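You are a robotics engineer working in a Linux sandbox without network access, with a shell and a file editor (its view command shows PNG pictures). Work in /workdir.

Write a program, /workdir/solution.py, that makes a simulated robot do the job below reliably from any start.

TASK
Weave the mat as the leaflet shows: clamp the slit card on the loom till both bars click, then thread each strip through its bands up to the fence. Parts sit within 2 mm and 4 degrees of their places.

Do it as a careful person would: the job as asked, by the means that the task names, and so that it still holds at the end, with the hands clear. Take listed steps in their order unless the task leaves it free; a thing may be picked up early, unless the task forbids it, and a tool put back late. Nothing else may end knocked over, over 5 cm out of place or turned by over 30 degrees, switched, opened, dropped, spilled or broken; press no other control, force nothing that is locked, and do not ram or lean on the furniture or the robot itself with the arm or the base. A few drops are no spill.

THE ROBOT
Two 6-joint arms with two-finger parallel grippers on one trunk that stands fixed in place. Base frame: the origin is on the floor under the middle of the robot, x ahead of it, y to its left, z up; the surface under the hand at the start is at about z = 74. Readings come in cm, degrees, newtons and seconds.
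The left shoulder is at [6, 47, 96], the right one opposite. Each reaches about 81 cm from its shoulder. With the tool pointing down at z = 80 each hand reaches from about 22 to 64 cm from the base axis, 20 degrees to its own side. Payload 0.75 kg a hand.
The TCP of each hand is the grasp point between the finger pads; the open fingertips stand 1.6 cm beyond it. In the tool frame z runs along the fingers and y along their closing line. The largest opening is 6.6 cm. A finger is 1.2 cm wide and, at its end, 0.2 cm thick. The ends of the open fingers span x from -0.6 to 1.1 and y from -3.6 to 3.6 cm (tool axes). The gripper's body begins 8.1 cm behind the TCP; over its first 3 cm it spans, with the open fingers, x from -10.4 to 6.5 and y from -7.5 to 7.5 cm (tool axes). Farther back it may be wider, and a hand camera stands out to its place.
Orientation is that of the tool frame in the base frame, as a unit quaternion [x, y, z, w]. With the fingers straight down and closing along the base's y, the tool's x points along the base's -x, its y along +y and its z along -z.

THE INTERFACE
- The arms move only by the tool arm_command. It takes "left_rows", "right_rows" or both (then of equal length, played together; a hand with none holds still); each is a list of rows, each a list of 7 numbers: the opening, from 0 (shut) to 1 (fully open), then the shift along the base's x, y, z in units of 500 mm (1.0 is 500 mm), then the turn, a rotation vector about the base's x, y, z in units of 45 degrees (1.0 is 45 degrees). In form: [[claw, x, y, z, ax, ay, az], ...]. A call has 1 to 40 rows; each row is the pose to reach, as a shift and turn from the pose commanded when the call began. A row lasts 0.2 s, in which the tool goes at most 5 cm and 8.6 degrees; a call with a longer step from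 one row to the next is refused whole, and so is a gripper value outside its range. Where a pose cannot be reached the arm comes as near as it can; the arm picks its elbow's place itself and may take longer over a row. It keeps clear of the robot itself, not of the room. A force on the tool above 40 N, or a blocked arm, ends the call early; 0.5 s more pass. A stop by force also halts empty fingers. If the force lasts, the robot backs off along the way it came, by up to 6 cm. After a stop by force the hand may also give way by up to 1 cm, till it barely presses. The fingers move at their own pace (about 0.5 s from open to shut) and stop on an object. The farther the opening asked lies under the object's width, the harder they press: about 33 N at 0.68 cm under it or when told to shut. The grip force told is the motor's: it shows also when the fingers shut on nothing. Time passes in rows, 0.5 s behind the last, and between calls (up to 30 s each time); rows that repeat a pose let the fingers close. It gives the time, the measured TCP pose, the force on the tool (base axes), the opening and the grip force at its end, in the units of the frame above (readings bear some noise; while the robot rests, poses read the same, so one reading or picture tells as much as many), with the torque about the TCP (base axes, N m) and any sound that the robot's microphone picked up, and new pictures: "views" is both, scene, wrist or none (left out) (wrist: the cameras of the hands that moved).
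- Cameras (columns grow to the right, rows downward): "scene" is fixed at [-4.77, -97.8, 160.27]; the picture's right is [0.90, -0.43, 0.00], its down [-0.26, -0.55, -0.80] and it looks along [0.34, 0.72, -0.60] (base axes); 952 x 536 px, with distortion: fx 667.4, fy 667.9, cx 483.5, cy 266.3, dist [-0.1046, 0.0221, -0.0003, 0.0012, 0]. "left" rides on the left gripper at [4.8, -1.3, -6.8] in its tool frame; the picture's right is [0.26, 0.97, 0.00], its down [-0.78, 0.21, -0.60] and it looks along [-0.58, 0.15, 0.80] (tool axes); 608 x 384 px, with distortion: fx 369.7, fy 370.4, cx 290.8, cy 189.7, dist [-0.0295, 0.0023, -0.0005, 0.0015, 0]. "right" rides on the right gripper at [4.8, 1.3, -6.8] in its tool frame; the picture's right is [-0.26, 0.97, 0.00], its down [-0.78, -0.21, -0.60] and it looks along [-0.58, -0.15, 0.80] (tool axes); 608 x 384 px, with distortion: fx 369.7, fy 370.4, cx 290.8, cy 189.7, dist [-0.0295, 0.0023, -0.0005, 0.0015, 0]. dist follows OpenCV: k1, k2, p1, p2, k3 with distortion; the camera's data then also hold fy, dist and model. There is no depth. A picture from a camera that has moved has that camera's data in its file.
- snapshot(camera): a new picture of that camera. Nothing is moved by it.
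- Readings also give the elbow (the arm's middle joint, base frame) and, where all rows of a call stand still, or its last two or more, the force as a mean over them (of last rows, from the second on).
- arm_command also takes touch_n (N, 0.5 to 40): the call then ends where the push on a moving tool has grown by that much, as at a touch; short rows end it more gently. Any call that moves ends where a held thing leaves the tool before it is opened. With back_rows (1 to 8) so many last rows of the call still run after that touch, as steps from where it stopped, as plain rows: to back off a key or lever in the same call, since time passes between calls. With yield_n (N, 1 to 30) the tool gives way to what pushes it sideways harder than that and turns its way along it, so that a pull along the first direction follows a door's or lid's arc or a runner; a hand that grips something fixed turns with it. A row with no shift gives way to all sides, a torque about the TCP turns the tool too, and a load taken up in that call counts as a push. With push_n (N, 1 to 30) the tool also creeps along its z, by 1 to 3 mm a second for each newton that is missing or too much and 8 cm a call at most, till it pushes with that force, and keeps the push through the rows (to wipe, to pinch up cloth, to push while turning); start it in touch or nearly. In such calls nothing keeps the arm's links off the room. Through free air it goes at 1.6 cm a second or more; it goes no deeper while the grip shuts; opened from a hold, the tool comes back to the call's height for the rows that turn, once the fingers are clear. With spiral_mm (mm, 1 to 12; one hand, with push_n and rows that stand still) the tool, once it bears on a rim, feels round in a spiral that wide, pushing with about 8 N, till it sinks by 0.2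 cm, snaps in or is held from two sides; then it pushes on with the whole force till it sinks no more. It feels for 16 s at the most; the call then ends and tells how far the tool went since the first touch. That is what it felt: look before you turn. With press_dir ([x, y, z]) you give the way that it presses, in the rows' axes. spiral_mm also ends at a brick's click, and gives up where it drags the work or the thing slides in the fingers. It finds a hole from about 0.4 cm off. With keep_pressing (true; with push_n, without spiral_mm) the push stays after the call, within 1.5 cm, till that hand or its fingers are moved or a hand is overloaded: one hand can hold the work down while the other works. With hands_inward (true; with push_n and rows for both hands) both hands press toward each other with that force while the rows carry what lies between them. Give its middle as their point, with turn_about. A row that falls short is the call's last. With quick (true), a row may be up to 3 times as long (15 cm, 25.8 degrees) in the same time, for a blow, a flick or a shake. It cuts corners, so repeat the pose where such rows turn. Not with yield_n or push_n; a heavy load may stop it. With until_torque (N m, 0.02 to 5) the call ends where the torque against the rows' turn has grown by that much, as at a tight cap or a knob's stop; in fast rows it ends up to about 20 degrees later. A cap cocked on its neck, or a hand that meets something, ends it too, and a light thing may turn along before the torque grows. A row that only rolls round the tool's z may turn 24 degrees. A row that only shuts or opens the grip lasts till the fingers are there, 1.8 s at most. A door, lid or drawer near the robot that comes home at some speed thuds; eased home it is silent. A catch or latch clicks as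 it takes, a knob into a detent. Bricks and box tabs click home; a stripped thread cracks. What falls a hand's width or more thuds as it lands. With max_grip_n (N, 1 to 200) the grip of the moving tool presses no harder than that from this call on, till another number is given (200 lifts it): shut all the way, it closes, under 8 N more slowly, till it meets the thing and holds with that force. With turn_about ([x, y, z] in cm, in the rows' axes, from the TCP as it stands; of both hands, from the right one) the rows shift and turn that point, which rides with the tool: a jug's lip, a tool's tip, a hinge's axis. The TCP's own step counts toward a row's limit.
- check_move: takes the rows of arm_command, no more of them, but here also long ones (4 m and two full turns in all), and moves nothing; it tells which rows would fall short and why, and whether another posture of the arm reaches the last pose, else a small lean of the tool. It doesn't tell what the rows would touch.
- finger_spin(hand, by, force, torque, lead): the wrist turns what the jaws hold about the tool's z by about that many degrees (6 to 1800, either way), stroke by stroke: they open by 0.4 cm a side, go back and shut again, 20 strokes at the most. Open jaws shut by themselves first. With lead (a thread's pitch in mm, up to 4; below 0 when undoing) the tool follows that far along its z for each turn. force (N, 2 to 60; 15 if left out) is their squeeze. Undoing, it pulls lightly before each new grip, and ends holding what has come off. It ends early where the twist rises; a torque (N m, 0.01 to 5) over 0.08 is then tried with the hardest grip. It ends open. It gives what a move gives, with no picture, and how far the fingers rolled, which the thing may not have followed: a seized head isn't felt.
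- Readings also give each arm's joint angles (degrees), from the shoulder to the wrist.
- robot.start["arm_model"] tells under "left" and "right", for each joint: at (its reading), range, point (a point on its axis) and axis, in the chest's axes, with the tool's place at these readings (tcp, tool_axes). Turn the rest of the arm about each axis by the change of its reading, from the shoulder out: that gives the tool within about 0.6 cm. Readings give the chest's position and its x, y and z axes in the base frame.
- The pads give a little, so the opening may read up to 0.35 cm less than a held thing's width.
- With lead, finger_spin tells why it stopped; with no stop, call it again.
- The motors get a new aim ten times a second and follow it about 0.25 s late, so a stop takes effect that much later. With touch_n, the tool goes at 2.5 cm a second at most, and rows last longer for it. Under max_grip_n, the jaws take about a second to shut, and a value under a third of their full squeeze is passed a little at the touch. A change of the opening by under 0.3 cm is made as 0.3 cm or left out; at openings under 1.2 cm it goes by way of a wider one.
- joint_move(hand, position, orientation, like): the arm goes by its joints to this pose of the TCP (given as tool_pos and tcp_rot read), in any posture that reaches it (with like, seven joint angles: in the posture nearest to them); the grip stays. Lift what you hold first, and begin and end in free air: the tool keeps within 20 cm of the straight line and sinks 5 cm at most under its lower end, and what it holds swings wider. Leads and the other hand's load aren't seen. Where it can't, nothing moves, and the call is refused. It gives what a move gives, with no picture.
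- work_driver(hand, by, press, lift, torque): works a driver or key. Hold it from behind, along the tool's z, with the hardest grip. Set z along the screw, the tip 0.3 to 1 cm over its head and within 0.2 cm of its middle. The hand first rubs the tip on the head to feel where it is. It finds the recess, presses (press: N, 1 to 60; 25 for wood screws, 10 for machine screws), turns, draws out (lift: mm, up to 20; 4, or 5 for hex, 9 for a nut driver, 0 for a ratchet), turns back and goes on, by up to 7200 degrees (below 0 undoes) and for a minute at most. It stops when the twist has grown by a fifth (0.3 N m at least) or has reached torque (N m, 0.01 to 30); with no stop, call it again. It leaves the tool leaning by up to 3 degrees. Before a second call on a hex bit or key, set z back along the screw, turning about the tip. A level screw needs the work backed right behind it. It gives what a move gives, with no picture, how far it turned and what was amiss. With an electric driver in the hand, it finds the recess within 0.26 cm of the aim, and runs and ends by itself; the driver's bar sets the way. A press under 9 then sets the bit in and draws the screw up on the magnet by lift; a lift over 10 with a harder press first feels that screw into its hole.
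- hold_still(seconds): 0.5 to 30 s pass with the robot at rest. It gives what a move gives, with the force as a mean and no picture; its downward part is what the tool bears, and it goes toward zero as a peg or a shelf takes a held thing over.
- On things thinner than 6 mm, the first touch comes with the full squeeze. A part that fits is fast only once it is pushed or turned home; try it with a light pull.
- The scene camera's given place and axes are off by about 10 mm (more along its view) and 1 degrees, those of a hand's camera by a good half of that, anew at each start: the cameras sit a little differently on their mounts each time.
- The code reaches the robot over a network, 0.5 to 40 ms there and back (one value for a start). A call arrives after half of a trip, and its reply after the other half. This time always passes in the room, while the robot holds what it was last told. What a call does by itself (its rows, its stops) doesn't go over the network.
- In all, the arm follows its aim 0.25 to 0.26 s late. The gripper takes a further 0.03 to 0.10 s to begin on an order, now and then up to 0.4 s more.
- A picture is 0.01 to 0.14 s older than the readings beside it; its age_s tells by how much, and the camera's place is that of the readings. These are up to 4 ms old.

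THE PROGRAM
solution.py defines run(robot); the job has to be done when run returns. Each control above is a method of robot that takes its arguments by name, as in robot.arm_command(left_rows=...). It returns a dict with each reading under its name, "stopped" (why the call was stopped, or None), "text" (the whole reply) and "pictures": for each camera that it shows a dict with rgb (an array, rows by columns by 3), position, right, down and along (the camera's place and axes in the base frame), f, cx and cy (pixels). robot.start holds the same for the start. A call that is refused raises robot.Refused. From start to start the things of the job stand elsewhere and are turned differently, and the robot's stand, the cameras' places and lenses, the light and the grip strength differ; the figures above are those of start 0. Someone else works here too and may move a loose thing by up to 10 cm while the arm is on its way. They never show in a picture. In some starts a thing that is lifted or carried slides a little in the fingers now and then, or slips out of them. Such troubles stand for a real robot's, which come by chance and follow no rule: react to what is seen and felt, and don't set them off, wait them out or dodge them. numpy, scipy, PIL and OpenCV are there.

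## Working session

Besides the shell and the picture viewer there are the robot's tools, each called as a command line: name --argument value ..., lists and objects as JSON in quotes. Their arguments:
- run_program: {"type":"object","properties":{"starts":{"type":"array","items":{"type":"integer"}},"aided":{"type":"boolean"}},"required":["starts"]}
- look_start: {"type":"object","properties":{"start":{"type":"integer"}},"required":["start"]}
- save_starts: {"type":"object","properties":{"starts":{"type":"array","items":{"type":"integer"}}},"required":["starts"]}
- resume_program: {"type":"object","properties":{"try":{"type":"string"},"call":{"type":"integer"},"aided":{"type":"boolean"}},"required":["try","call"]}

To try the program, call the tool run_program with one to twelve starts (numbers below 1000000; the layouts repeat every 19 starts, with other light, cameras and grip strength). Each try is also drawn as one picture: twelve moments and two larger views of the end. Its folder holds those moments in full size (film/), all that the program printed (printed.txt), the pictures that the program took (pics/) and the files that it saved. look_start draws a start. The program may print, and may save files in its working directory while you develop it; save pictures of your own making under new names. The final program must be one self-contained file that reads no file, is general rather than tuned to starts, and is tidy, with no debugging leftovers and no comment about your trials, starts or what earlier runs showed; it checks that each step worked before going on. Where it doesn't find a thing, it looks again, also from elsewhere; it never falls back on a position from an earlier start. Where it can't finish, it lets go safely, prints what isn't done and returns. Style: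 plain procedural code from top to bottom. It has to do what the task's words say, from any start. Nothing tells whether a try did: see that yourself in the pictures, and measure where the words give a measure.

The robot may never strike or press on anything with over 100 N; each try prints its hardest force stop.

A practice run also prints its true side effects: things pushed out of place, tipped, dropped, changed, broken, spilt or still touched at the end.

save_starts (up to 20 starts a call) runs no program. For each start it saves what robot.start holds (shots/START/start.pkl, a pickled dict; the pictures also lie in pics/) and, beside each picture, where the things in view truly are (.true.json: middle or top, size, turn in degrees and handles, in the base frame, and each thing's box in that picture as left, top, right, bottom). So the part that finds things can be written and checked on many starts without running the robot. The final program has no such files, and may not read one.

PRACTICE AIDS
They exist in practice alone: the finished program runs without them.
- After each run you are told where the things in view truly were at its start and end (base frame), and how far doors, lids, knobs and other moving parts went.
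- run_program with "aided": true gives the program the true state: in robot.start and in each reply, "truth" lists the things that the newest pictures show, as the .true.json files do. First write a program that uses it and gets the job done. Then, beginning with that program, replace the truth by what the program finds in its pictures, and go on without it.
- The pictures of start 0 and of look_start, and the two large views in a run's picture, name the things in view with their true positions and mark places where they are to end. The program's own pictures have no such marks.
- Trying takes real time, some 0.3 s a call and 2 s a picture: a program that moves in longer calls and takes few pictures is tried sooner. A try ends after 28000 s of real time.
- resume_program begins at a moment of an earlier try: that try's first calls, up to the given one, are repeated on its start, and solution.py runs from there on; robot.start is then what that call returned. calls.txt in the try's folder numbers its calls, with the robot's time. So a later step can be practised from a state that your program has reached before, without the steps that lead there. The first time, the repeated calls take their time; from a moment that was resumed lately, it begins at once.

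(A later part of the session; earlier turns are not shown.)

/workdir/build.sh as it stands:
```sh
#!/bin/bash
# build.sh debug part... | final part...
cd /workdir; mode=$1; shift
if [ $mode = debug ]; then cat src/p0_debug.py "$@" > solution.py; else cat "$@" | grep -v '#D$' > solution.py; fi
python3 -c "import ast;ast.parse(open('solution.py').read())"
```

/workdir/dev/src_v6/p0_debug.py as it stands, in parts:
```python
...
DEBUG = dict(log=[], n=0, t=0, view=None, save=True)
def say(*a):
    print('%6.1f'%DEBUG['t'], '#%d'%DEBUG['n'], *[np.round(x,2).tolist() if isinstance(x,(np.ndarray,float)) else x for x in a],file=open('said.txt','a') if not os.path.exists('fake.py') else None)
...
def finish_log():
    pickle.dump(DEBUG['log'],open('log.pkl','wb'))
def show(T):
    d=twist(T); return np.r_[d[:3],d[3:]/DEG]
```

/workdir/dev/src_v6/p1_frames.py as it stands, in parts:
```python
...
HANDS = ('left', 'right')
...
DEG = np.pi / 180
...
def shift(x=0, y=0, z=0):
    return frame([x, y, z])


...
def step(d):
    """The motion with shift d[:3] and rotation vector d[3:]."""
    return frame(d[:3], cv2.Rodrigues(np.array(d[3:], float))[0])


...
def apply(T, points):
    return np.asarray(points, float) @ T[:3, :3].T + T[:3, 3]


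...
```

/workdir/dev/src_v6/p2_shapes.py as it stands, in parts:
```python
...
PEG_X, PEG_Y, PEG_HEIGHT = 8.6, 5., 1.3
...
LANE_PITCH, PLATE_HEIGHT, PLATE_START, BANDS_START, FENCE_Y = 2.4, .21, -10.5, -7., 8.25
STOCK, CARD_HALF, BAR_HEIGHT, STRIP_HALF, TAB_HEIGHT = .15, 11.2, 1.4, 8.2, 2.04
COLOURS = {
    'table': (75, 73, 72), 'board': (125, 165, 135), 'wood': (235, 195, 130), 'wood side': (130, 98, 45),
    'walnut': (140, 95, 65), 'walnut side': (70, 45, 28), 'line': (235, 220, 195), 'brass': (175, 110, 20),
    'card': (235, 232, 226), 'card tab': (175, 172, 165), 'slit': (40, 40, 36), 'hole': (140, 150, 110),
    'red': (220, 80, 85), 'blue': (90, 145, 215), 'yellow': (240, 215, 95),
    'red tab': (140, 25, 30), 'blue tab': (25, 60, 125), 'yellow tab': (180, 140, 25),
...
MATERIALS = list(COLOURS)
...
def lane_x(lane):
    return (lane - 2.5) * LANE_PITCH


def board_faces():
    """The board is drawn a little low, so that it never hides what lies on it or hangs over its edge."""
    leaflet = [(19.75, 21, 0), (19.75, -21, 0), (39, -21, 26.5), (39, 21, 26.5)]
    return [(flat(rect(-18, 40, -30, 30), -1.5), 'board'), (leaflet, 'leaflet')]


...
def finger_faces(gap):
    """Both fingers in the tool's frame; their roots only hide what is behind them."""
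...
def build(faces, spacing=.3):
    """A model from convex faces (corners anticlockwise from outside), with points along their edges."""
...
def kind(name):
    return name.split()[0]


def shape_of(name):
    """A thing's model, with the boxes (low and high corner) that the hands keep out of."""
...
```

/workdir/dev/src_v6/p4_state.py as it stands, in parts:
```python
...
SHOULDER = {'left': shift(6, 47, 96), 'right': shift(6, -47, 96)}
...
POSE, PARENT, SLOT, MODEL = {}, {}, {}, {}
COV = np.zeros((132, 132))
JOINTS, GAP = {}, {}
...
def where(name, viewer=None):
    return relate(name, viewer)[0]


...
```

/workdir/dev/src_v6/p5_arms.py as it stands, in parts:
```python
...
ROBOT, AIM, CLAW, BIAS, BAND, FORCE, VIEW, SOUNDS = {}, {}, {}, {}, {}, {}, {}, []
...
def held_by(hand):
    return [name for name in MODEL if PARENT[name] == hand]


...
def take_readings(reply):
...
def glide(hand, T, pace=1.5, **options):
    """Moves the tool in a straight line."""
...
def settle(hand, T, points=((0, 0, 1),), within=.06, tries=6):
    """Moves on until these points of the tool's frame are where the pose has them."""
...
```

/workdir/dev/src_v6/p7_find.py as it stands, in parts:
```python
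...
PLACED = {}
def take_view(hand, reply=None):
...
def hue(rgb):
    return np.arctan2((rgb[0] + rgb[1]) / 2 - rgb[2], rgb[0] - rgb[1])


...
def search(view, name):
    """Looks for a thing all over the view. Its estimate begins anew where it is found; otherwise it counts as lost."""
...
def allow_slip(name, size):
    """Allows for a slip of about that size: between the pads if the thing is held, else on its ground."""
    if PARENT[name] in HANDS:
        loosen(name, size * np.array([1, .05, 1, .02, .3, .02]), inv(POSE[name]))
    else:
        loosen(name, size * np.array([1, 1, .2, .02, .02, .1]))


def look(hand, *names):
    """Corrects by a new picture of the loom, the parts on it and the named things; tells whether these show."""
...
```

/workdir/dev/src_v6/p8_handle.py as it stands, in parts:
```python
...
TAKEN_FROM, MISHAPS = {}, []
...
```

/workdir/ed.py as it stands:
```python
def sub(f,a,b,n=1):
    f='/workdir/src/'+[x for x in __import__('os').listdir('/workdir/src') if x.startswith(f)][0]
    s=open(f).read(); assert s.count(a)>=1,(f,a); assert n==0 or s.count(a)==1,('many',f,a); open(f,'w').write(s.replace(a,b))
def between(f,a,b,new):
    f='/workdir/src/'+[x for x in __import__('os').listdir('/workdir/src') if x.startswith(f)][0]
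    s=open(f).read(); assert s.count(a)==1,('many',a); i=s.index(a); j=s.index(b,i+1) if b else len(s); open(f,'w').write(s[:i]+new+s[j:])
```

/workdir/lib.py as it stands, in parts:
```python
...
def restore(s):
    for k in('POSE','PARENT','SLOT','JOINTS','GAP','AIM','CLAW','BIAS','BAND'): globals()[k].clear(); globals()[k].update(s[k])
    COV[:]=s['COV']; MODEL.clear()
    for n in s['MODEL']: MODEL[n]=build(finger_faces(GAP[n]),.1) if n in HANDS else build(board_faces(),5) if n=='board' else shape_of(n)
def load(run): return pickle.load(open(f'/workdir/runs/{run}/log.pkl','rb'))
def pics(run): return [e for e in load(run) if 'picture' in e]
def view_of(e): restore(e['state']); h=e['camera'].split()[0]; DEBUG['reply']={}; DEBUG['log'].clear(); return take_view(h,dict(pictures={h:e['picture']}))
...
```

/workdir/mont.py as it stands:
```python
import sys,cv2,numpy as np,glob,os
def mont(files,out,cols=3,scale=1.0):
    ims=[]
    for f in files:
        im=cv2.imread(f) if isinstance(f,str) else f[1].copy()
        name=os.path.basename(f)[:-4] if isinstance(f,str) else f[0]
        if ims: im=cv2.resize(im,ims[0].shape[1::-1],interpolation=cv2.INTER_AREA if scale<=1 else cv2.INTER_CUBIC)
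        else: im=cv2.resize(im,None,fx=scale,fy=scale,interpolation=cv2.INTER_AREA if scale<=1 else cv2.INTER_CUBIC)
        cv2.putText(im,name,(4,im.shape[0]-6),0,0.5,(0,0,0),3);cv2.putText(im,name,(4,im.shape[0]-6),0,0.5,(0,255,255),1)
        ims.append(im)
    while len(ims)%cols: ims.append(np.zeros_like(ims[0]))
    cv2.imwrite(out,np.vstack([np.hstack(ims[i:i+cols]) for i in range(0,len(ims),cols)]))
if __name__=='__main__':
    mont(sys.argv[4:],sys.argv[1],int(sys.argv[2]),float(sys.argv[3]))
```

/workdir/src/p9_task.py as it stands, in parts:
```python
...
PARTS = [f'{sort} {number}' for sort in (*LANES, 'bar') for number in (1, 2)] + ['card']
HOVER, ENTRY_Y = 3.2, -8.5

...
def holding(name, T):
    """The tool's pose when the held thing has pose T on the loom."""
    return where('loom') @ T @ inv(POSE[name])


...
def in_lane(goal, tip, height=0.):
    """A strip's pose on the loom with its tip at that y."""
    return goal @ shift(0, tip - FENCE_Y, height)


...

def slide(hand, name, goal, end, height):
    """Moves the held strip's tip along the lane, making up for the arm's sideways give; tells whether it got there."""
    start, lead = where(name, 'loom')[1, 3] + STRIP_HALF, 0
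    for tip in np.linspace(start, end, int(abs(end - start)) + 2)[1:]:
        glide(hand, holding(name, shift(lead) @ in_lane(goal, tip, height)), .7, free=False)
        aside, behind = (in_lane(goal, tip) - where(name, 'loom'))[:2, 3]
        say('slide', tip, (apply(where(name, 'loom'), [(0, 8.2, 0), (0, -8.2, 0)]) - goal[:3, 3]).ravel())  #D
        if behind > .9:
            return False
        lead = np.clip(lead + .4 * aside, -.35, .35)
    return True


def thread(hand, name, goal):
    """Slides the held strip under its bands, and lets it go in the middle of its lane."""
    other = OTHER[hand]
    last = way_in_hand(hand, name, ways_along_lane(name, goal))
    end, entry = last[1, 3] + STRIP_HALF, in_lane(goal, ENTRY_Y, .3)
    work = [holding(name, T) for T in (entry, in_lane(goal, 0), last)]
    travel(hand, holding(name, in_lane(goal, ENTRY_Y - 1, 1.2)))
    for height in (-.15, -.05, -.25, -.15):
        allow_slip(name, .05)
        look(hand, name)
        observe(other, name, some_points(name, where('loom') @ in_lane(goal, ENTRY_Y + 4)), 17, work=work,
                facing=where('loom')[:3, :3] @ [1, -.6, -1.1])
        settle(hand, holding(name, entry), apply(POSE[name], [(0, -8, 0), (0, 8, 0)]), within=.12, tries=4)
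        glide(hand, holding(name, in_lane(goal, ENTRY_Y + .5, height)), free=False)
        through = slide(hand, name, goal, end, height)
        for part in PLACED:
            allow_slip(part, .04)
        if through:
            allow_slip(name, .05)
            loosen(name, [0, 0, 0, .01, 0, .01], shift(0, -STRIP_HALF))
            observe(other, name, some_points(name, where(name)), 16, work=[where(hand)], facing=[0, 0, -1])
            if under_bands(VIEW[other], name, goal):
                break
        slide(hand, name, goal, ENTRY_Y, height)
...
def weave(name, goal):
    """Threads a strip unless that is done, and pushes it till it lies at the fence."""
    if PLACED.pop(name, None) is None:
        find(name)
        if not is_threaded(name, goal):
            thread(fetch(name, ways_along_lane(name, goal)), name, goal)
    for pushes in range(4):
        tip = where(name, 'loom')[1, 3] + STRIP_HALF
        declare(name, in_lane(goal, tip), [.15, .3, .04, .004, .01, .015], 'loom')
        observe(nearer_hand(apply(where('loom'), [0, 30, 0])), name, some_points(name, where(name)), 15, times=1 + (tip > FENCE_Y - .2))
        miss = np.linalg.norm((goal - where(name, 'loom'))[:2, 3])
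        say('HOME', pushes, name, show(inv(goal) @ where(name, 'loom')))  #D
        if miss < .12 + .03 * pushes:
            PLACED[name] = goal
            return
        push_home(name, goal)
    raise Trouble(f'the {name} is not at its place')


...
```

View /workdir/my/a.png

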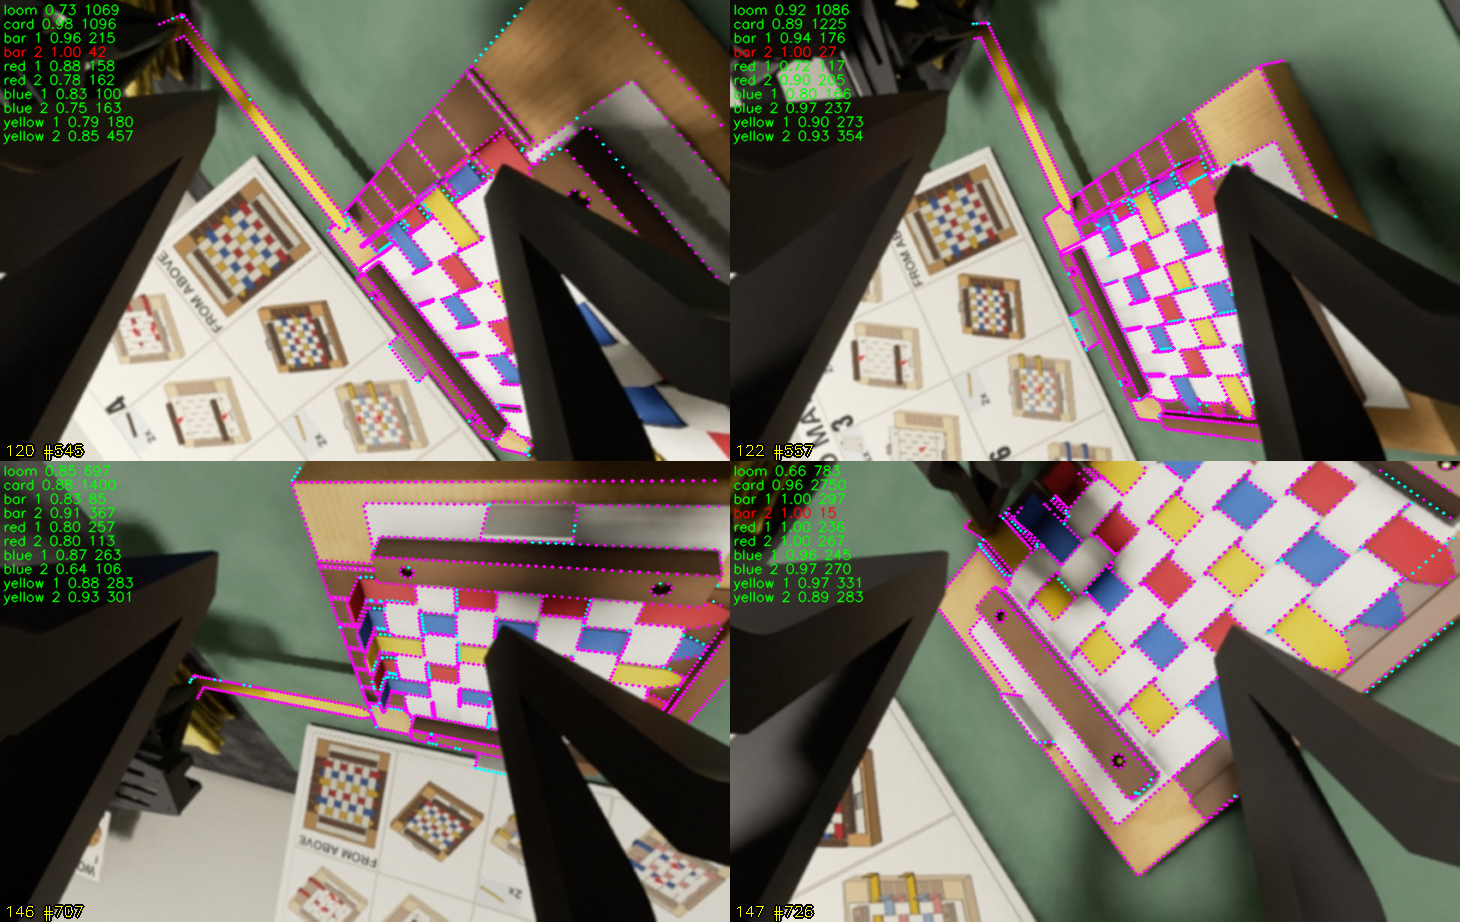

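```bash
cd /workdir; export OPENBLAS_NUM_THREADS=1; cat > mkres.py <<'E'
# mkres.py RUN picidx  -> src/xr.py with resume(robot) restoring the filter state of that picture; resume_program call = n-1
import sys,pickle,base64,zlib
from lib import *
e=pics(sys.argv[1])[int(sys.argv[2])]
print('call',e['n']-1,e['camera'],{k:v for k,v in e['state']['PARENT'].items() if v in HANDS})
open('src/xr.py','w').write('''
def resume(robot):
    import base64, zlib
    s = pickle.loads(zlib.decompress(base64.b64decode(%r)))
    for k in('POSE','PARENT','SLOT','JOINTS','GAP','AIM','CLAW','BIAS','BAND'): globals()[k].update(s[k])
    COV[:]=s['COV']
    for n in s['MODEL']: MODEL[n]=build(finger_faces(GAP[n]),.1) if n in HANDS else build(board_faces(),5) if n=='board' else shape_of(n)
    ROBOT['robot']=robot
    take_readings(robot.hold_still(seconds=.5))
    for h in HANDS: take_view(h)
    for n in ['card']+PARTS[::-1]:
        TAKEN_FROM[n]=where('board')@shift(-12,-21)
        if PARENT[n]=='loom':
            x=POSE[n][0,3]
            PLACED[n]=np.eye(4) if n=='card' else shift(np.sign(x)*PEG_X,0,STOCK) if kind(n)=='bar' else shift(lane_x(round(x/2.4+2.5)),FENCE_Y-STRIP_HALF,PLATE_HEIGHT)
def true_of(word):
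    t=DEBUG['reply'].get('truth',[]); t=t['things'] if isinstance(t,dict) else t
    return [(x['centre'],x.get('yaw'),x.get('tilt')) for x in t if word in x['name']]
'''%base64.b64encode(zlib.compress(pickle.dumps(e['state']))).decode())
E
python3 mkres.py 012_start0 120
python3 - <<'E'
from ed import *
between('p9','def slide(','def thread(','''def tip_of(name):
    return where(name, 'loom')[1, 3] + STRIP_HALF


def slide(hand, name, goal, end, height):
    """Moves the held strip's tip along the lane, making up for the arm's sideways give; tells whether it got there.

    Where the tip catches on a band, it is wiggled from side to side under a light push.
    """
    lead, wiggles = 0, [-.35, .15, -.55, .35, -.75, .5]
    for tip in np.linspace(tip_of(name), end, int(abs(end - tip_of(name)) / .8) + 2)[1:]:
        glide(hand, holding(name, shift(lead) @ in_lane(goal, tip, height)), .7, free=False)
        say('slide', tip, (apply(where(name, 'loom'), [(0, 8.2, 0), (0, -8.2, 0)]) - goal[:3, 3]).ravel())  #D
        if tip - tip_of(name) < .45:
            lead = np.clip(lead + .4 * (goal - where(name, 'loom'))[0, 3], -.35, .35)
        while tip - tip_of(name) > .45:
            if not wiggles:
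                return False
            ahead = min(tip, tip_of(name) + .7)
            glide(hand, holding(name, shift(wiggles.pop(0)) @ in_lane(goal, ahead, height)), .3, free=False)
            say('wiggle', tip, (apply(where(name, 'loom'), [(0, 8.2, 0), (0, -8.2, 0)]) - goal[:3, 3]).ravel())  #D
    return True


''')
sub('p9',"        tip = where(name, 'loom')[1, 3] + STRIP_HALF\n","        tip = tip_of(name)\n")
E
cat > src/x9.py <<'E'
def run(robot):
    resume(robot)
    try:
        hand, other = 'right', 'left'
        name = held_by(hand)[0]
        lane = round(where(name, 'loom')[0, 3] / 2.4 + 2.5)
        goal = shift(lane_x(lane), FENCE_Y - STRIP_HALF, PLATE_HEIGHT)
        for height in (-.15, -.05):
          for bias in (0, .15, -.2, -.4, .3, -.55):
            allow_slip(name, .05)
            look(hand, name); look(other, 'loom', name)
            g = shift(bias) @ goal
            settle(hand, holding(name, in_lane(g, ENTRY_Y, .3)), apply(POSE[name], [(0, -8, 0), (0, 8, 0)]), within=.12, tries=4)
            glide(hand, holding(name, in_lane(g, ENTRY_Y + .5, height)), free=False)
            say('TRY', height, bias, true_of(kind(name) + ' card')[:1])
            ok = slide(hand, name, g, -1, height)
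            say('RESULT', ok, true_of(kind(name) + ' card')[:1], true_of('slit'), true_of('loom'))
            slide(hand, name, goal, ENTRY_Y, height)
            glide(hand, holding(name, in_lane(goal, ENTRY_Y - 1, .8)))
    finally: finish_log()
E
./build.sh debug src/p[1-9]*.py src/xr.py src/x9.py
```

```text
call 544 left camera {'left camera': 'left', 'right camera': 'right', 'yellow 2': 'right'}
```

resume_program --try "012_start0" --call 544 --aided true

```text
start 0: the program ran to its end; ended at 1450 s after 306 calls; force stops 0; side effects: wv strip2 is still touched; picture: runs/014_start0/film.png
truly, at the start (base frame, cm): slit card middle [45.5, 24.6, 75.9], turned -88.0 degrees; red card strip middle [46.4, -17.6, 75.9], turned -88.0 degrees; blue card strip middle [29.1, -10.4, 75.9], turned 91.0 degrees; yellow card strip middle [56.0, -17.6, 75.9], turned -92.0 degrees; red card strip middle [30.5, -28.4, 75.7], turned 91.0 degrees; blue card strip middle [51.2, -17.6, 75.9], turned -90.0 degrees; yellow card strip middle [41.6, -17.6, 75.9], turned -92.0 degrees; clamp bar middle [61.0, 24.6, 75.6], turned -93.0 degrees; clamp bar middle [65.2, -22.8, 75.6], turned 8.0 degrees; weaving loom middle [45.5, 3.1, 76.9], turned -90.0 degrees; weaving board middle [56.5, 3.6, 74.4], turned -90.0 degrees; yellow painting t-shirt middle [58.2, -37.5, 79.2], its own corners (two of the hem, then the upper outer ends) [[69.2, -35.0, 79.5], [68.9, -42.5, 78.9], [61.0, -44.2, 79.1], [61.2, -31.2, 79.2]], the middle of its top edge [69.3, -37.3, 79.1], 28% lying open; folded yellow t-shirt middle [59.0, -38.4, 77.1], turned -89.0 degrees; folded yellow t-shirt middle [60.0, -38.0, 75.0], turned -91.0 degrees; mat leaflet middle [74.9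, 3.6, 88.2], turned -90.0 degrees
truly, at the end (base frame, cm): slit card middle [45.5, 3.6, 78.7], turned -90.0 degrees; red card strip middle [39.4, 3.7, 78.8], turned -90.0 degrees; blue card strip middle [49.1, 3.7, 78.8], turned -90.0 degrees; yellow card strip middle [51.5, -14.0, 79.7], turned -90.0 degrees; red card strip middle [46.7, 3.7, 78.8], turned -90.0 degrees; blue card strip middle [41.9, 3.7, 78.8], turned -90.0 degrees; yellow card strip middle [44.3, 3.7, 78.8], turned -90.0 degrees; clamp bar middle [54.1, 3.7, 78.6], turned -90.0 degrees; clamp bar middle [36.9, 3.7, 78.6], turned 90.0 degrees; yellow painting t-shirt middle [58.2, -37.5, 79.2], its own corners (two of the hem, then the upper outer ends) [[69.2, -35.0, 79.5], [68.9, -42.5, 78.9], [61.0, -44.2, 79.1], [61.2, -31.2, 79.2]], the middle of its top edge [69.3, -37.3, 79.1], 28% lying open; weaving loom middle [45.5, 3.2, 76.9], turned -90.0 degrees; folded yellow t-shirt middle [59.0, -38.4, 77.1], turned -89.0 degrees; folded yellow t-shirt middle [60.0, -38.0, 75.0], turned -91.0 degrees; weaving board middle [56.5, 3.6, 74.4], turned -90.0 degrees; mat leaflet middle [74.9, 3.6, 88.2], turned -90.0 degrees; white wavy ring middle [54.0, -56.8, 74.5], turned -38.0 degrees
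```

```bash
cd /workdir; awk '/TRY/{p=1} p{print} /RESULT/{p=0}' runs/014_start0/said.txt | grep -v "slide -[1234]\." | cut -c8-130
```

```text
#9 TRY -0.15 0 [([51.6, -12.6, 78.8], -90.0, 1)]
#10 slide -7.29 [0.07, -7.38, -0.08, 0.0, -23.78, -0.14]
#11 slide -6.51 [0.11, -6.6, -0.02, 0.02, -23.0, -0.08]
#12 slide -5.72 [0.25, -6.11, -0.14, 0.12, -22.51, -0.13]
#14 wiggle -4.93 [0.19, -5.92, -0.03, 0.05, -22.32, 0.01]
#15 wiggle -4.93 [0.28, -5.47, -0.07, 0.27, -21.87, -0.04]
#16 wiggle -4.93 [-0.36, -5.01, 0.03, -0.37, -21.41, 0.01]
#20 wiggle -2.57 [0.59, -3.26, -0.12, 0.6, -19.66, -0.01]
#21 wiggle -2.57 [-0.32, -2.74, 0.01, -0.44, -19.14, 0.01]
#23 RESULT True [([51.7, -5.8, 78.9], -90.0, 1)] [([45.6, 3.7, 78.7], -90.0, 0)] [([45.5, 3.1, 76.9], -90.0, 0)]
#40 TRY -0.15 0.15 [([51.8, -12.6, 78.8], -90.0, 1)]
#41 slide -7.22 [0.16, -7.29, -0.08, 0.04, -23.69, -0.13]
#42 slide -6.44 [0.16, -6.54, -0.04, 0.02, -22.94, -0.07]
#43 slide -5.66 [0.36, -6.38, -0.21, 0.18, -22.78, -0.11]
#44 wiggle -5.66 [0.25, -6.39, -0.18, 0.07, -22.79, -0.11]
#45 wiggle -5.66 [0.32, -6.33, -0.3, 0.23, -22.73, -0.17]
#46 wiggle -5.66 [-0.45, -5.64, 0.0, -0.48, -22.04, 0.02]
#49 wiggle -4.11 [0.44, -4.92, -0.43, 0.46, -21.32, -0.2]
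#50 wiggle -4.11 [-0.61, -4.26, -0.04, -0.62, -20.66, 0.01]
#53 wiggle -2.55 [0.4, -2.97, -0.24, 0.41, -19.37, -0.06]
#54 RESULT False [([52.0, -7.5, 78.8], -88.0, 0)] [([45.6, 3.7, 78.7], -90.0, 0)] [([45.5, 3.1, 76.9], -90.0, 0)]
#67 TRY -0.15 -0.2 [([51.5, -12.7, 78.8], -91.0, 1)]
#68 slide -7.35 [0.17, -7.52, -0.08, 0.06, -23.92, -0.08]
#69 slide -6.56 [0.0, -6.7, -0.14, 0.0, -23.1, -0.07]
#70 slide -5.77 [0.06, -5.9, -0.13, 0.0, -22.3, -0.09]
#76 RESULT True [([51.4, -5.8, 78.9], -90.0, 1)] [([45.5, 3.7, 78.7], -90.0, 0)] [([45.5, 3.1, 76.9], -90.0, 0)]
#91 TRY -0.15 -0.4 [([51.2, -12.8, 78.8], -91.0, 2)]
#92 slide -7.33 [0.06, -7.53, -0.07, -0.0, -23.93, -0.11]
#93 slide -6.54 [0.13, -6.73, -0.06, -0.0, -23.13, -0.06]
#94 slide -5.75 [0.11, -5.86, -0.06, -0.01, -22.26, -0.06]
#100 RESULT True [([51.3, -5.9, 78.9], -91.0, 2)] [([45.5, 3.7, 78.7], -90.0, 0)] [([45.5, 3.1, 76.9], -90.0, 0)]
#118 TRY -0.15 0.3 [([51.9, -12.7, 78.9], -90.0, 2)]
#119 slide -7.32 [0.18, -7.51, -0.07, 0.1, -23.91, -0.1]
#120 slide -6.53 [0.11, -6.66, -0.02, 0.01, -23.06, -0.09]
#121 slide -5.74 [0.41, -6.51, -0.23, 0.22, -22.91, -0.16]
#122 wiggle -5.74 [0.26, -6.5, -0.21, 0.06, -22.9, -0.13]
#123 wiggle -5.74 [0.39, -6.42, -0.24, 0.29, -22.82, -0.12]
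#124 wiggle -5.74 [-0.46, -5.8, 0.05, -0.45, -22.2, 0.02]
#127 wiggle -4.16 [0.42, -4.96, -0.33, 0.43, -21.36, -0.16]
#128 wiggle -4.16 [-0.09, -4.84, -0.05, -0.27, -21.24, -0.01]
#129 wiggle -4.16 [0.3, -4.41, -0.22, 0.42, -20.81, -0.14]
#130 RESULT False [([51.9, -8.9, 78.9], -88.0, 2)] [([45.6, 3.7, 78.7], -90.0, 0)] [([45.5, 3.1, 76.9], -90.0, 0)]
#141 TRY -0.15 -0.55 [([51.1, -12.8, 78.9], -91.0, 2)]
#142 slide -7.36 [0.15, -7.46, -0.06, 0.04, -23.86, -0.11]
#143 slide -6.57 [0.23, -6.72, -0.15, 0.16, -23.12, -0.15]
#144 slide -5.77 [0.17, -5.96, -0.1, 0.06, -22.36, -0.1]
#150 RESULT True [([51.2, -6.0, 78.9], -91.0, 2)] [([45.5, 3.7, 78.7], -90.0, 0)] [([45.5, 3.1, 76.9], -90.0, 0)]
#164 TRY -0.05 0 [([51.6, -12.7, 78.9], -90.0, 2)]
#165 slide -7.28 [0.07, -7.43, -0.02, 0.06, -23.83, -0.05]
#166 slide -6.5 [0.09, -6.62, 0.01, 0.06, -23.02, -0.03]
#167 slide -5.71 [0.02, -5.8, 0.06, 0.01, -22.2, 0.04]
#173 RESULT True [([51.7, -5.9, 78.9], -91.0, 2)] [([45.6, 3.7, 78.7], -90.0, 0)] [([45.5, 3.1, 76.9], -90.0, 0)]
#189 TRY -0.05 0.15 [([51.8, -12.7, 78.9], -91.0, 2)]
#190 slide -7.27 [0.07, -7.31, 0.01, 0.03, -23.71, -0.02]
#191 slide -6.48 [0.14, -6.62, -0.03, 0.08, -23.02, -0.05]
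#192 slide -5.7 [0.27, -6.24, -0.11, 0.14, -22.64, -0.06]
#193 wiggle -5.7 [0.17, -6.24, -0.1, -0.03, -22.63, -0.06]
#194 wiggle -5.7 [0.25, -5.97, -0.1, 0.2, -22.37, -0.06]
#196 wiggle -4.92 [-0.44, -5.18, 0.02, -0.45, -21.58, 0.03]
#199 wiggle -3.35 [0.54, -4.04, -0.32, 0.52, -20.44, -0.1]
#200 wiggle -3.35 [-0.47, -3.47, 0.04, -0.5, -19.87, 0.07]
#203 wiggle -1.78 [0.62, -2.36, -0.28, 0.55, -18.76, -0.09]
#203 RESULT False [([51.9, -6.9, 78.9], -88.0, 1)] [([45.6, 3.7, 78.7], -90.0, 0)] [([45.5, 3.2, 76.9], -90.0, 0)]
#216 TRY -0.05 -0.2 [([51.4, -12.7, 78.9], -90.0, 2)]
#217 slide -7.27 [0.09, -7.28, -0.0, 0.07, -23.68, 0.01]
#218 slide -6.48 [0.16, -6.52, -0.02, 0.1, -22.92, -0.05]
#219 slide -5.7 [0.07, -5.7, 0.04, -0.01, -22.1, 0.0]
#225 RESULT True [([51.4, -5.7, 78.9], -91.0, 2)] [([45.5, 3.7, 78.7], -90.0, 0)] [([45.5, 3.2, 76.9], -90.0, 0)]
#240 TRY -0.05 -0.4 [([51.3, -12.6, 78.9], -90.0, 2)]
#241 slide -7.23 [0.06, -7.27, 0.02, 0.14, -23.67, 0.05]
#242 slide -6.45 [0.04, -6.61, -0.02, 0.08, -23.01, 0.0]
#243 slide -5.67 [-0.03, -5.82, -0.05, 0.0, -22.22, -0.02]
#249 RESULT True [([51.2, -5.7, 78.9], -91.0, 2)] [([45.5, 3.7, 78.7], -90.0, 0)] [([45.5, 3.2, 76.9], -90.0, 0)]
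#265 TRY -0.05 0.3 [([51.9, -12.5, 78.9], -91.0, 3)]
#266 slide -7.16 [0.21, -7.22, -0.01, 0.1, -23.62, -0.03]
#267 slide -6.39 [0.05, -6.52, 0.06, 0.01, -22.92, -0.01]
#268 slide -5.62 [0.3, -6.34, -0.1, 0.2, -22.74, -0.04]
#269 wiggle -5.62 [0.23, -6.32, -0.09, 0.06, -22.71, -0.04]
#270 wiggle -5.62 [0.35, -6.25, -0.24, 0.27, -22.65, -0.09]
#271 wiggle -5.62 [0.08, -6.23, -0.04, -0.13, -22.63, -0.0]
#272 wiggle -5.62 [0.55, -6.19, -0.31, 0.47, -22.58, -0.12]
#273 wiggle -5.62 [-0.63, -5.63, 0.05, -0.63, -22.03, -0.02]
#276 wiggle -4.08 [0.57, -4.66, -0.37, 0.59, -21.06, -0.12]
#276 RESULT False [([52.0, -9.2, 78.9], -88.0, 2)] [([45.6, 3.7, 78.7], -90.0, 0)] [([45.5, 3.2, 76.9], -90.0, 0)]
#286 TRY -0.05 -0.55 [([51.1, -12.6, 78.9], -90.0, 2)]
#287 slide -7.26 [0.16, -7.4, -0.08, 0.08, -23.8, -0.03]
#288 slide -6.48 [0.09, -6.52, -0.02, 0.05, -22.92, 0.04]
#289 slide -5.69 [0.15, -5.91, -0.08, 0.07, -22.31, -0.02]
#295 RESULT True [([51.2, -6.0, 78.9], -91.0, 2)] [([45.5, 3.7, 78.7], -90.0, 0)] [([45.5, 3.2, 76.9], -90.0, 0)]
```

```bash
cd /workdir; export OPENBLAS_NUM_THREADS=1; python3 - <<'E'
from ed import *
between('p9','def slide(','def thread(','''def slide(hand, name, goal, end, offset=0.):
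    """Moves the held strip's tip along the lane; tells whether it got there.

    Any resistance swings the arm to one side, where the tip would wedge under a band. So the strip sets out
    by offset to the other side, and moves farther over when it is held back.
    """
    side, lead = np.sign(SHOULDER[hand][1, 3]), 0
    for tip in np.linspace(tip_of(name), end, int(abs(end - tip_of(name)) / .8) + 2)[1:]:
        for _ in range(4):
            T = shift(side * offset) @ in_lane(goal, tip, -.1)
            glide(hand, holding(name, shift(lead) @ T), .7, free=False)
            aside, behind = (T - where(name, 'loom'))[:2, 3]
            say('slide', tip, (apply(where(name, 'loom'), [(0, 8.2, 0), (0, -8.2, 0)]) - goal[:3, 3]).ravel(), 'HELD' * int(behind >= .5))  #D
            if behind < .5:
                break
            offset += .2
        else:
            return False
        lead, offset = np.clip(lead + .4 * aside, -.35, .35), .9 * offset
    return True


''')
sub('p9','for height in (-.15, -.05, -.25, -.15):','for offset in (.3, .5, 0, -.2):')
sub('p9','''        settle(hand, holding(name, entry), apply(POSE[name], [(0, -8, 0), (0, 8, 0)]), within=.12, tries=4)
        glide(hand, holding(name, in_lane(goal, ENTRY_Y + .5, height)), free=False)
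        through = slide(hand, name, goal, end, height)
''','''        settle(hand, holding(name, entry), apply(POSE[name], [(0, -8, 0), (0, 8, 0)]), within=.12, tries=4)
        through = slide(hand, name, goal, end, offset)
''')
sub('p9','slide(hand, name, goal, ENTRY_Y, height)','slide(hand, name, goal, ENTRY_Y)')
sub('p9','HOVER, ENTRY_Y = 3.2, -8.5','HOVER, ENTRY_Y = 3.2, -8.8')
sub('p9','ENTRY_Y - 1,','ENTRY_Y - .7,',0)
E
sed -n 455,466p runs/012_start4/said.txt | cut -c1-140; sed -n 92,106p runs/012_start3/said.txt | cut -c1-140; grep -h "found" runs/012_start*/said.txt | awk '{s=$(NF-1); if (s<0.85) print}' | cut -c1-120; python3 fits.py 012_start4 | grep -n "#697\|#706"; python3 fits.py 012_start0 | grep "#687"; cat t7.py
```

```text
1302.9 #683 slide -8.5 [-0.01, -8.51, -0.04, 0.04, -24.91, -0.08]
1303.8 #684 TROUBLE the yellow 2 does not go through its bands
1328.2 #695 look right ('loom',) 
1331.8 #697 found yellow 2 [61.86, -27.86, 74.72, 0.32, -0.11, -2.36] 1.0 776.47
1331.8 #697 TROUBLE no grip takes the yellow 2 to its place
1351.4 #704 look right ('loom',) 
1354.3 #706 found yellow 2 [61.82, -27.93, 74.89, -0.0, -0.01, -2.44] 1.0 726.99
1354.3 #706 pick yellow 2 right 1.03 lean 10.0 [0.0, -8.12] roll 0.0
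1362.7 #709 look right ('yellow 2',) 
1366.0 #711 settle right 1 [-0.01, 0.02, 0.08]
1366.0 #712 look right ('yellow 2',) 
1368.0 #714 settle right 2 [-0.03, -0.03, -0.04]
 368.8 #132 pick bar 1 right 0.29 lean 15.0 [0.0, 0.0] roll -4.0
 373.5 #134 look right ('bar 1',) 
 377.5 #137 settle right 2 [-0.05, 0.04, -0.14]
 377.5 #138 look right ('bar 1',) 
 378.7 #139 settle right 1 [-0.03, -0.13, -0.13]
 380.0 #140 settle right 1 [-0.08, 0.05, -0.06]
 383.4 #143 look right ('bar 1',) 
 383.4 #143 in hand [-0.02, -0.14, 0.09, -0.08, 0.8, -0.21] 1.48
 383.4 #143 low: roll 0.0 slack 2.99
 388.6 #145 look right ('bar 1',) 
 400.9 #148 look left ('loom', 'bar 1') 
 400.9 #148 TROUBLE no viewpoint for the left hand
 430.5 #159 look left ('loom',) 
 438.3 #162 found bar 1 [55.82, -12.0, 74.88, 0.52, 0.0, -176.27] 1.0 367.74
 438.3 #162 on pegs? bar 1 [23.93, -21.08, -2.96, 0.29, -0.04, -176.68]
   1.7 #4 found loom [47.36, 5.07, 77.58, 0.01, 0.02, -0.89] 0.7 1023.76
 168.1 #34 found card [46.93, 24.23, 75.12, -0.4, -0.02, 1.27] 0.83 1757.9
 976.6 #466 found yellow 1 [42.73, -17.88, 74.91, 0.0, 0.05, -2.37] 0.83 712.91
1316.9 #687 found yellow 2 [58.58, -17.02, 76.21, 0.06, -0.34, -2.93] 0.76 527.39
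 125.5 #33 found card [62.31, -48.26, 75.33, 7.27, -31.11, -175.69] 0.73 386.86
 285.6 #49 found card [58.74, -25.33, 76.31, -0.01, -0.04, 89.92] 0.81 420.24
 303.0 #51 found card [65.46, -46.68, 74.79, 1.03, 2.01, 177.55] 0.72 289.0
   1.6 #4 found loom [54.14, -3.03, 77.25, 0.04, -0.03, 3.88] 0.8 843.43
  72.1 #29 found card [19.92, -37.33, 74.9, -0.0, -0.01, 90.54] 0.77 254.32
 219.0 #50 found card [10.73, -15.77, 76.59, 8.79, 8.59, 90.08] 0.8 567.32
 316.6 #58 found card [10.48, -15.71, 76.72, -8.68, 8.95, -89.68] 0.76 305.8
  10.4 #7 found loom [55.98, -0.76, 77.38, -0.03, 0.05, 0.72] 0.83 1766.83
  83.5 #31 found yellow 2 [67.52, -34.89, 76.68, 12.95, 9.77, -89.27] 0.71 222.08
  62.0 #24 found yellow 2 [52.15, -24.89, 75.44, -0.14, -0.65, -89.06] 0.71 208.34
   1.6 #4 found loom [50.48, 8.9, 77.66, 0.01, -0.01, 1.73] 0.83 943.66
 151.8 #32 found card [50.81, 24.91, 75.06, 0.88, 0.15, 2.49] 0.82 1313.69
144:143 #697 right camera yellow2:1.00/776
146:145 #706 right camera yellow2:1.00/726
141 #687 right camera yellow2:0.76/527
import lib
from lib import *
from fits import drawn
lib.say=lambda *a:0
ims=[]
m0=lib.measure
for run,k,n in eval(sys.argv[1]):
    e=[e for e in pics(run) if e['n']==k][0]; v=view_of(e); true=where(n)
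    for m in [m for m in MODEL if kind(m)==kind(n)]: del MODEL[m]; POSE[m]=shift(-500,0,90); PARENT[m]=None
    F=[]
    def mm(view,name,tries): f=m0(view,name,tries); F.append((f,where(name))); return f
    lib.measure=mm; ok=search(v,n)
    best=max(F,key=lambda f:merit(f[0]))[0]
    im=drawn(dict(e,fits=[dict(best,name=n,seen=ok)]),1.)
    M=shape_of(n); o=M['a'][:M['first'][1]]
    for i,(f,T) in enumerate(F[::4]):
        p=project(v,apply(inv(where(v['camera']))@T,o)).astype(np.int32); cv2.polylines(im,[p],True,(0,0,255) if T[2,3]<76 else (255,0,0),1); cv2.putText(im,str(i),tuple(p[0].tolist()),0,.5,(255,255,255))
    ims.append(('%s %d'%(run,k),im))
mont(ims,"my/a.png",3,.9)
```

```bash
cd /workdir; export OPENBLAS_NUM_THREADS=1; cat > t19.py <<'E'
from lib import *
import re
R=[]
for run in sys.argv[1:]:
    L=load(run);P={e['n']:e for e in L if 'picture' in e}
    for l in open(f'runs/{run}/said.txt'):
        m=re.search(r'#(\d+) found (.*) \[(.*)\] (\S+) (\S+)',l)
        if not m: continue
        e=P[int(m.group(1))];restore(e['state']);name=m.group(2);v=np.array(eval(m.group(3)))
        d=np.linalg.norm(v[:3]-where(e['camera'])[:3,3])
        M=shape_of(name);per=M['size'][M['face']==0].sum()
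        f=[f for f in e['fits'] if f['name']==name and f['seen']][-1]
        best=(99,None)
        for x in L:
            if 'r' in x and abs(x['n']-e['n'])<12:
                t=x['r'].get('truth',[]);t=t['things'] if isinstance(t,dict) else t
                for y in t:
                    if {'card':'slit','bar':'clamp','loom':'loom'}.get(kind(name),kind(name)+' card') in y['name']:
                        dd=np.linalg.norm(y['centre'][:2]-v[:2])+.01*abs(x['n']-e['n'])
                        if dd<best[0]: best=(dd,y['foot_top_z'][0],y.get('tilt'))
        R.append((kind(name),f['length']*d/370/per,f['drawn'][1].sum()*.3/per,f['share'],f['length'],d,best[0],run,e['n'],v[2],best[1:]))
for k in ('loom','card','bar','strip'):
    S=sorted([r for r in R if (r[0] if r[0] in('loom','card','bar') else 'strip')==k],key=lambda r:r[1])
    for i,r in enumerate(S):
        if i<5 or r[6]>2.5: print('%s ext %.2f pts %.2f share %.2f len %d dist %.0f err %.1f %s %d z %.1f %s'%r)
    print('  median',S[len(S)//2][1])
E
python3 t19.py $(cd runs; ls -d 012*); python3 fits.py 012_start0 "[141,142]" 2 1.2; sed -n 1,48p runs/012_start15/said.txt | cut -c1-110 | grep -v "make way"
```

```text
loom ext 0.84 pts 1.71 share 1.00 len 723 dist 38 err 1.3 012_start2 4 z 77.6 (74.9, 0)
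loom ext 0.86 pts 1.41 share 1.00 len 819 dist 34 err 2.3 012_start4 4 z 77.5 (74.9, 0)
loom ext 0.94 pts 2.11 share 0.93 len 861 dist 35 err 0.6 012_start8 4 z 77.6 (74.9, 0)
loom ext 0.97 pts 2.07 share 0.87 len 858 dist 37 err 1.7 012_start10 4 z 77.7 (74.9, 0)
loom ext 1.03 pts 1.55 share 1.00 len 1098 dist 31 err 0.3 012_start3 4 z 77.7 (74.9, 0)
loom ext 1.17 pts 1.98 share 0.80 len 843 dist 45 err 5.3 012_start15 4 z 77.2 (74.9, 0)
loom ext 1.17 pts 1.72 share 0.70 len 1023 dist 37 err 2.7 012_start0 4 z 77.6 (74.9, 0)
  median 1.3187399036991978
card ext 0.32 pts 0.31 share 0.72 len 288 dist 30 err 64.5 012_start10 51 z 74.8 (74.9, 0)
card ext 0.34 pts 0.27 share 0.89 len 320 dist 29 err 23.3 012_start5 30 z 78.2 (74.9, 0)
card ext 0.35 pts 0.23 share 0.89 len 268 dist 35 err 57.2 012_start10 41 z 74.8 (74.9, 0)
card ext 0.37 pts 0.29 share 0.76 len 305 dist 33 err 50.2 012_start15 58 z 76.7 (74.9, 0)
card ext 0.42 pts 0.37 share 0.77 len 254 dist 44 err 60.3 012_start15 29 z 74.9 (74.9, 0)
card ext 0.43 pts 0.30 share 0.88 len 398 dist 29 err 24.3 012_start15 66 z 78.2 (74.9, 0)
card ext 0.50 pts 0.37 share 0.81 len 420 dist 32 err 42.1 012_start10 49 z 76.3 (74.9, 0)
card ext 0.51 pts 0.46 share 0.73 len 386 dist 35 err 65.1 012_start10 33 z 75.3 (74.9, 0)
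card ext 0.70 pts 0.55 share 0.80 len 567 dist 33 err 50.0 012_start15 50 z 76.6 (74.9, 0)
  median 1.7581599469148872
bar ext 0.52 pts 1.64 share 0.88 len 276 dist 21 err 0.5 012_start4 110 z 74.9 (74.9, 0)
bar ext 0.57 pts 0.44 share 1.00 len 206 dist 30 err 23.7 012_start15 44 z 74.9 (74.9, 0)
bar ext 0.59 pts 2.19 share 1.00 len 265 dist 24 err 0.5 012_start4 89 z 74.9 (74.9, 0)
bar ext 0.61 pts 2.14 share 1.00 len 321 dist 21 err 1.8 012_start0 93 z 74.9 (74.9, 0)
bar ext 0.63 pts 2.24 share 1.00 len 282 dist 24 err 1.2 012_start2 95 z 74.9 (74.9, 0)
  median 0.7200547736310946
yellow ext 0.57 pts 0.64 share 0.86 len 364 dist 20 err 0.7 012_start8 572 z 74.9 (74.9, 0)
yellow ext 0.58 pts 0.55 share 0.71 len 208 dist 37 err 12.4 012_start3 24 z 75.4 (74.9, 0)
blue ext 0.61 pts 0.58 share 1.00 len 228 dist 35 err 1.3 012_start15 29 z 74.9 (74.0, 0)
blue ext 0.63 pts 0.64 share 1.00 len 292 dist 28 err 0.5 012_start5 30 z 74.9 (74.9, 0)
yellow ext 0.66 pts 0.74 share 1.00 len 262 dist 33 err 0.5 012_start3 566 z 74.9 (74.9, 0)
yellow ext 0.68 pts 0.68 share 0.71 len 222 dist 40 err 12.4 012_start2 31 z 76.7 (74.9, 0)
yellow ext 1.01 pts 1.04 share 0.90 len 494 dist 27 err 2.5 012_start8 26 z 75.3 (74.9, 0)
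  median 1.0560415081079808
   1.6 #4 found loom [54.14, -3.03, 77.25, 0.04, -0.03, 3.88] 0.8 843.43
   7.0 #6 found loom [48.49, -6.21, 77.53, 0.01, 0.02, 2.56] 0.91 1889.32
  12.0 #8 found loom [49.25, -6.17, 77.7, 0.0, 0.01, 0.88] 0.93 2045.24
  41.6 #17 left [1.39, 0.02, 0.43, -2.79, -0.39, -0.46] [0.16, 0.46, 0.18, 0.06, -0.3, -0.0] [50.95, -5.77, 77
  68.8 #27 right [0.58, 0.34, -0.13, -0.69, -0.68, -1.96] [0.41, 0.47, 0.19, 0.08, -0.02, -0.0] [50.89, -5.61,
  72.1 #29 look right () 
  72.1 #29 found red 1 [51.94, -26.88, 74.9, -0.01, 0.0, 2.45] 1.0 464.51
  72.1 #29 found red 2 [42.29, -26.98, 74.9, -0.01, -0.0, 2.53] 1.0 448.67
  72.1 #29 found blue 1 [35.12, -27.77, 74.9, 0.02, -0.02, -173.19] 1.0 435.54
  72.1 #29 found blue 2 [29.82, -25.62, 74.9, -0.01, -0.01, 179.79] 1.0 228.67
  72.1 #29 found yellow 1 [47.1, -26.85, 74.89, 0.02, -0.0, -1.54] 1.0 446.88
  72.1 #29 found card [19.92, -37.33, 74.9, -0.0, -0.01, 90.54] 0.77 254.32
  95.5 #31 look right () 
  95.5 #31 found yellow 2 [61.44, -26.84, 74.9, -0.0, -0.0, -1.51] 1.0 621.37
  95.5 #31 found bar 1 [66.48, -26.58, 74.89, 0.05, 0.01, -176.24] 1.0 265.0
 107.4 #33 look right () 
 114.8 #35 look left () 
 121.1 #37 look left () 
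 126.1 #39 look left () 
 136.4 #41 look right () 
 152.7 #44 look right () 
 152.7 #44 found bar 2 [52.22, 4.6, 74.9, 0.0, -0.0, 90.3] 1.0 206.19
 152.7 #44 JOB card on its pegs
 190.8 #48 look right () 
 219.0 #50 look right () 
 219.0 #50 found card [10.73, -15.77, 76.59, 8.79, 8.59, 90.08] 0.8 567.32
 268.3 #54 look right () 
 294.4 #56 look right () 
 316.6 #58 look right () 
 316.6 #58 found card [10.48, -15.71, 76.72, -8.68, 8.95, -89.68] 0.76 305.8
 376.5 #62 look right () 
 383.2 #64 look right () 
 399.2 #66 look right () 
 399.2 #66 found card [51.25, -9.71, 78.2, -0.01, -0.07, -179.05] 0.88 398.67
 418.1 #68 found card [50.69, 15.23, 74.9, 0.02, 0.04, 2.43] 0.98 999.99
 426.8 #70 surprise card 122.26 [1.37, 0.26, -1.19] [-0.25, 0.32, -2.46] 0.95
 426.8 #70 found card [50.68, 15.28, 75.09, -0.16, 0.2, 2.51] 0.95 2504.05
 426.8 #70 on pegs? card [0.02, 20.95, -2.62, -0.15, 0.04, 2.16]
 426.8 #70 pick card left 0.44 lean 20.0 [-11.12, 0.0] roll 0.0
 435.1 #72 look left ('card',) MISSED {'card'}
 439.2 #74 settle left 1 [-0.02, 0.0, -0.11]
 439.2 #75 look left ('card',) MISSED {'card'}
 439.2 #75 TROUBLE the card has been moved
 462.8 #84 look right ('loom',) 
 468.8 #86 found card [44.04, 17.17, 75.11, -0.3, -0.22, 2.19] 0.89 2037.09
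 503.9 #88 found card [43.97, 17.16, 75.12, -0.17, -0.04, 2.2] 1.0 2119.31
```

View /workdir/my/a.png

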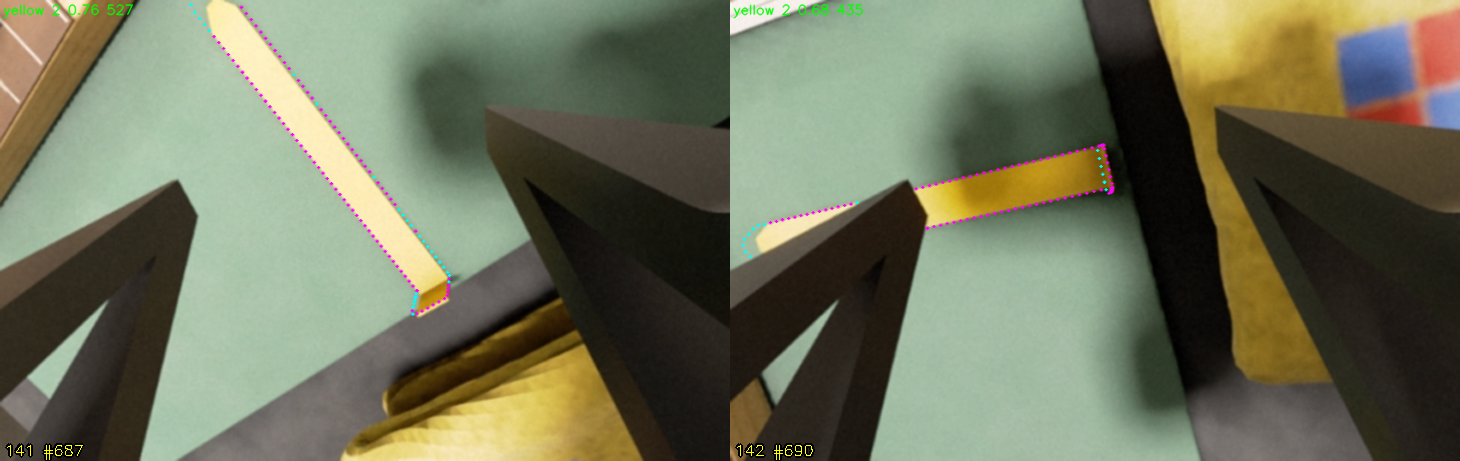

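```bash
cd /workdir; export OPENBLAS_NUM_THREADS=1; cat > t20.py <<'E'
import lib
from lib import *
H={}
for run in sys.argv[1:]:
    for e in pics(run):
        for f in e['fits']:
            if f['seen'] and f['share']>.9 and f['length']>250 and e['state']['PARENT'].get(f['name'])!='loom' and f['name'] not in HANDS:
                H.setdefault(kind(f['name']),[]).append((hue(f['colour'])/DEG,*f['colour']))
for k,v in H.items():
    v=np.array(v);v=v[np.argsort(v[:,0])]
    print(k,len(v),'model %.0f'%(hue(COLOURS[MATERIALS[shape_of(k)['material'][0]]])/DEG),np.percentile(v[:,0],[0,1,5,50,95,99,100]),v[0],v[-1])
e=[e for e in pics('012_start0') if e['n']==687][0]; v=view_of(e)
p0=lib.plausible
def pp(name,fit):
    ok=p0(name,fit)
    if fit['length']>200: print(ok,show(where(name)@step(fit['d'])),'%.2f %d'%(fit['share'],fit['length']),fit['colour'],hue(fit['colour'])/DEG)
    return ok
lib.plausible=pp
search(v,'yellow 2')
E
python3 t20.py $(cd runs; ls -d 012*)
```

```text
loom 269 model 65 [47.75 53.73 57.43 66.53 74.68 77.1  77.4 ] [ 47.75 237.86 224.02 215.7 ] [ 77.4  249.2  243.31 219.92]
red 95 model 25 [17.97 18.93 21.84 26.46 29.64 30.05 30.26] [ 17.97 253.61 179.44 192.46] [ 30.26 240.66 105.62  94.35]
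blue 93 model -119 [-135.38 -131.53 -125.61 -119.29 -116.2  -114.49 -113.68] [-135.38  160.97  223.9   254.54] [-113.68   57.53   90.48  149.13]
yellow 97 model 79 [73.14 73.23 74.69 79.1  87.14 89.59 89.66] [ 73.14 122.38  96.68  24.76] [ 89.66 254.56 254.33 215.34]
bar 92 model 49 [38.48 46.37 48.72 52.84 57.78 58.63 58.66] [ 38.48 230.76 213.46 208.36] [ 58.66 122.09 103.72  82.74]
card 73 model 68 [-163.66 -154.15 -139.6    66.87  146.57  162.93  173.58] [-163.66  238.75  244.8   243.55] [173.58 225.36 229.34 226.9 ]
True [ 58.   -17.77  74.87  -0.07  -0.48  -2.93] 0.92 625 [252.51 236.51 180.81] 75.898380157136
False [ 58.16 -18.21  75.27   0.49  -0.28 176.89] 0.57 466 [245.66 226.07 163.64] 74.82111173824028
False [ 57.95 -18.46  74.83  -0.23  -0.64 176.78] 0.49 442 [246.04 225.99 163.42] 74.56428790058258
False [ 58.03 -17.77  74.9    0.26   0.22  -3.11] 0.49 474 [252.57 236.53 180.99] 75.83508025678947
False [ 58.53 -17.41  76.1   -0.82  -0.12 177.04] 0.67 507 [245.13 230.32 175.01] 76.71623998787753
True [ 58.53 -17.08  76.08   0.17  -0.67  -3.  ] 0.81 541 [248.57 234.55 181.36] 76.89279828045926
   0.0 #1 found yellow 2 [58.0, -17.75, 74.91, -0.01, -0.01, -3.02] 0.92 625.31
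```

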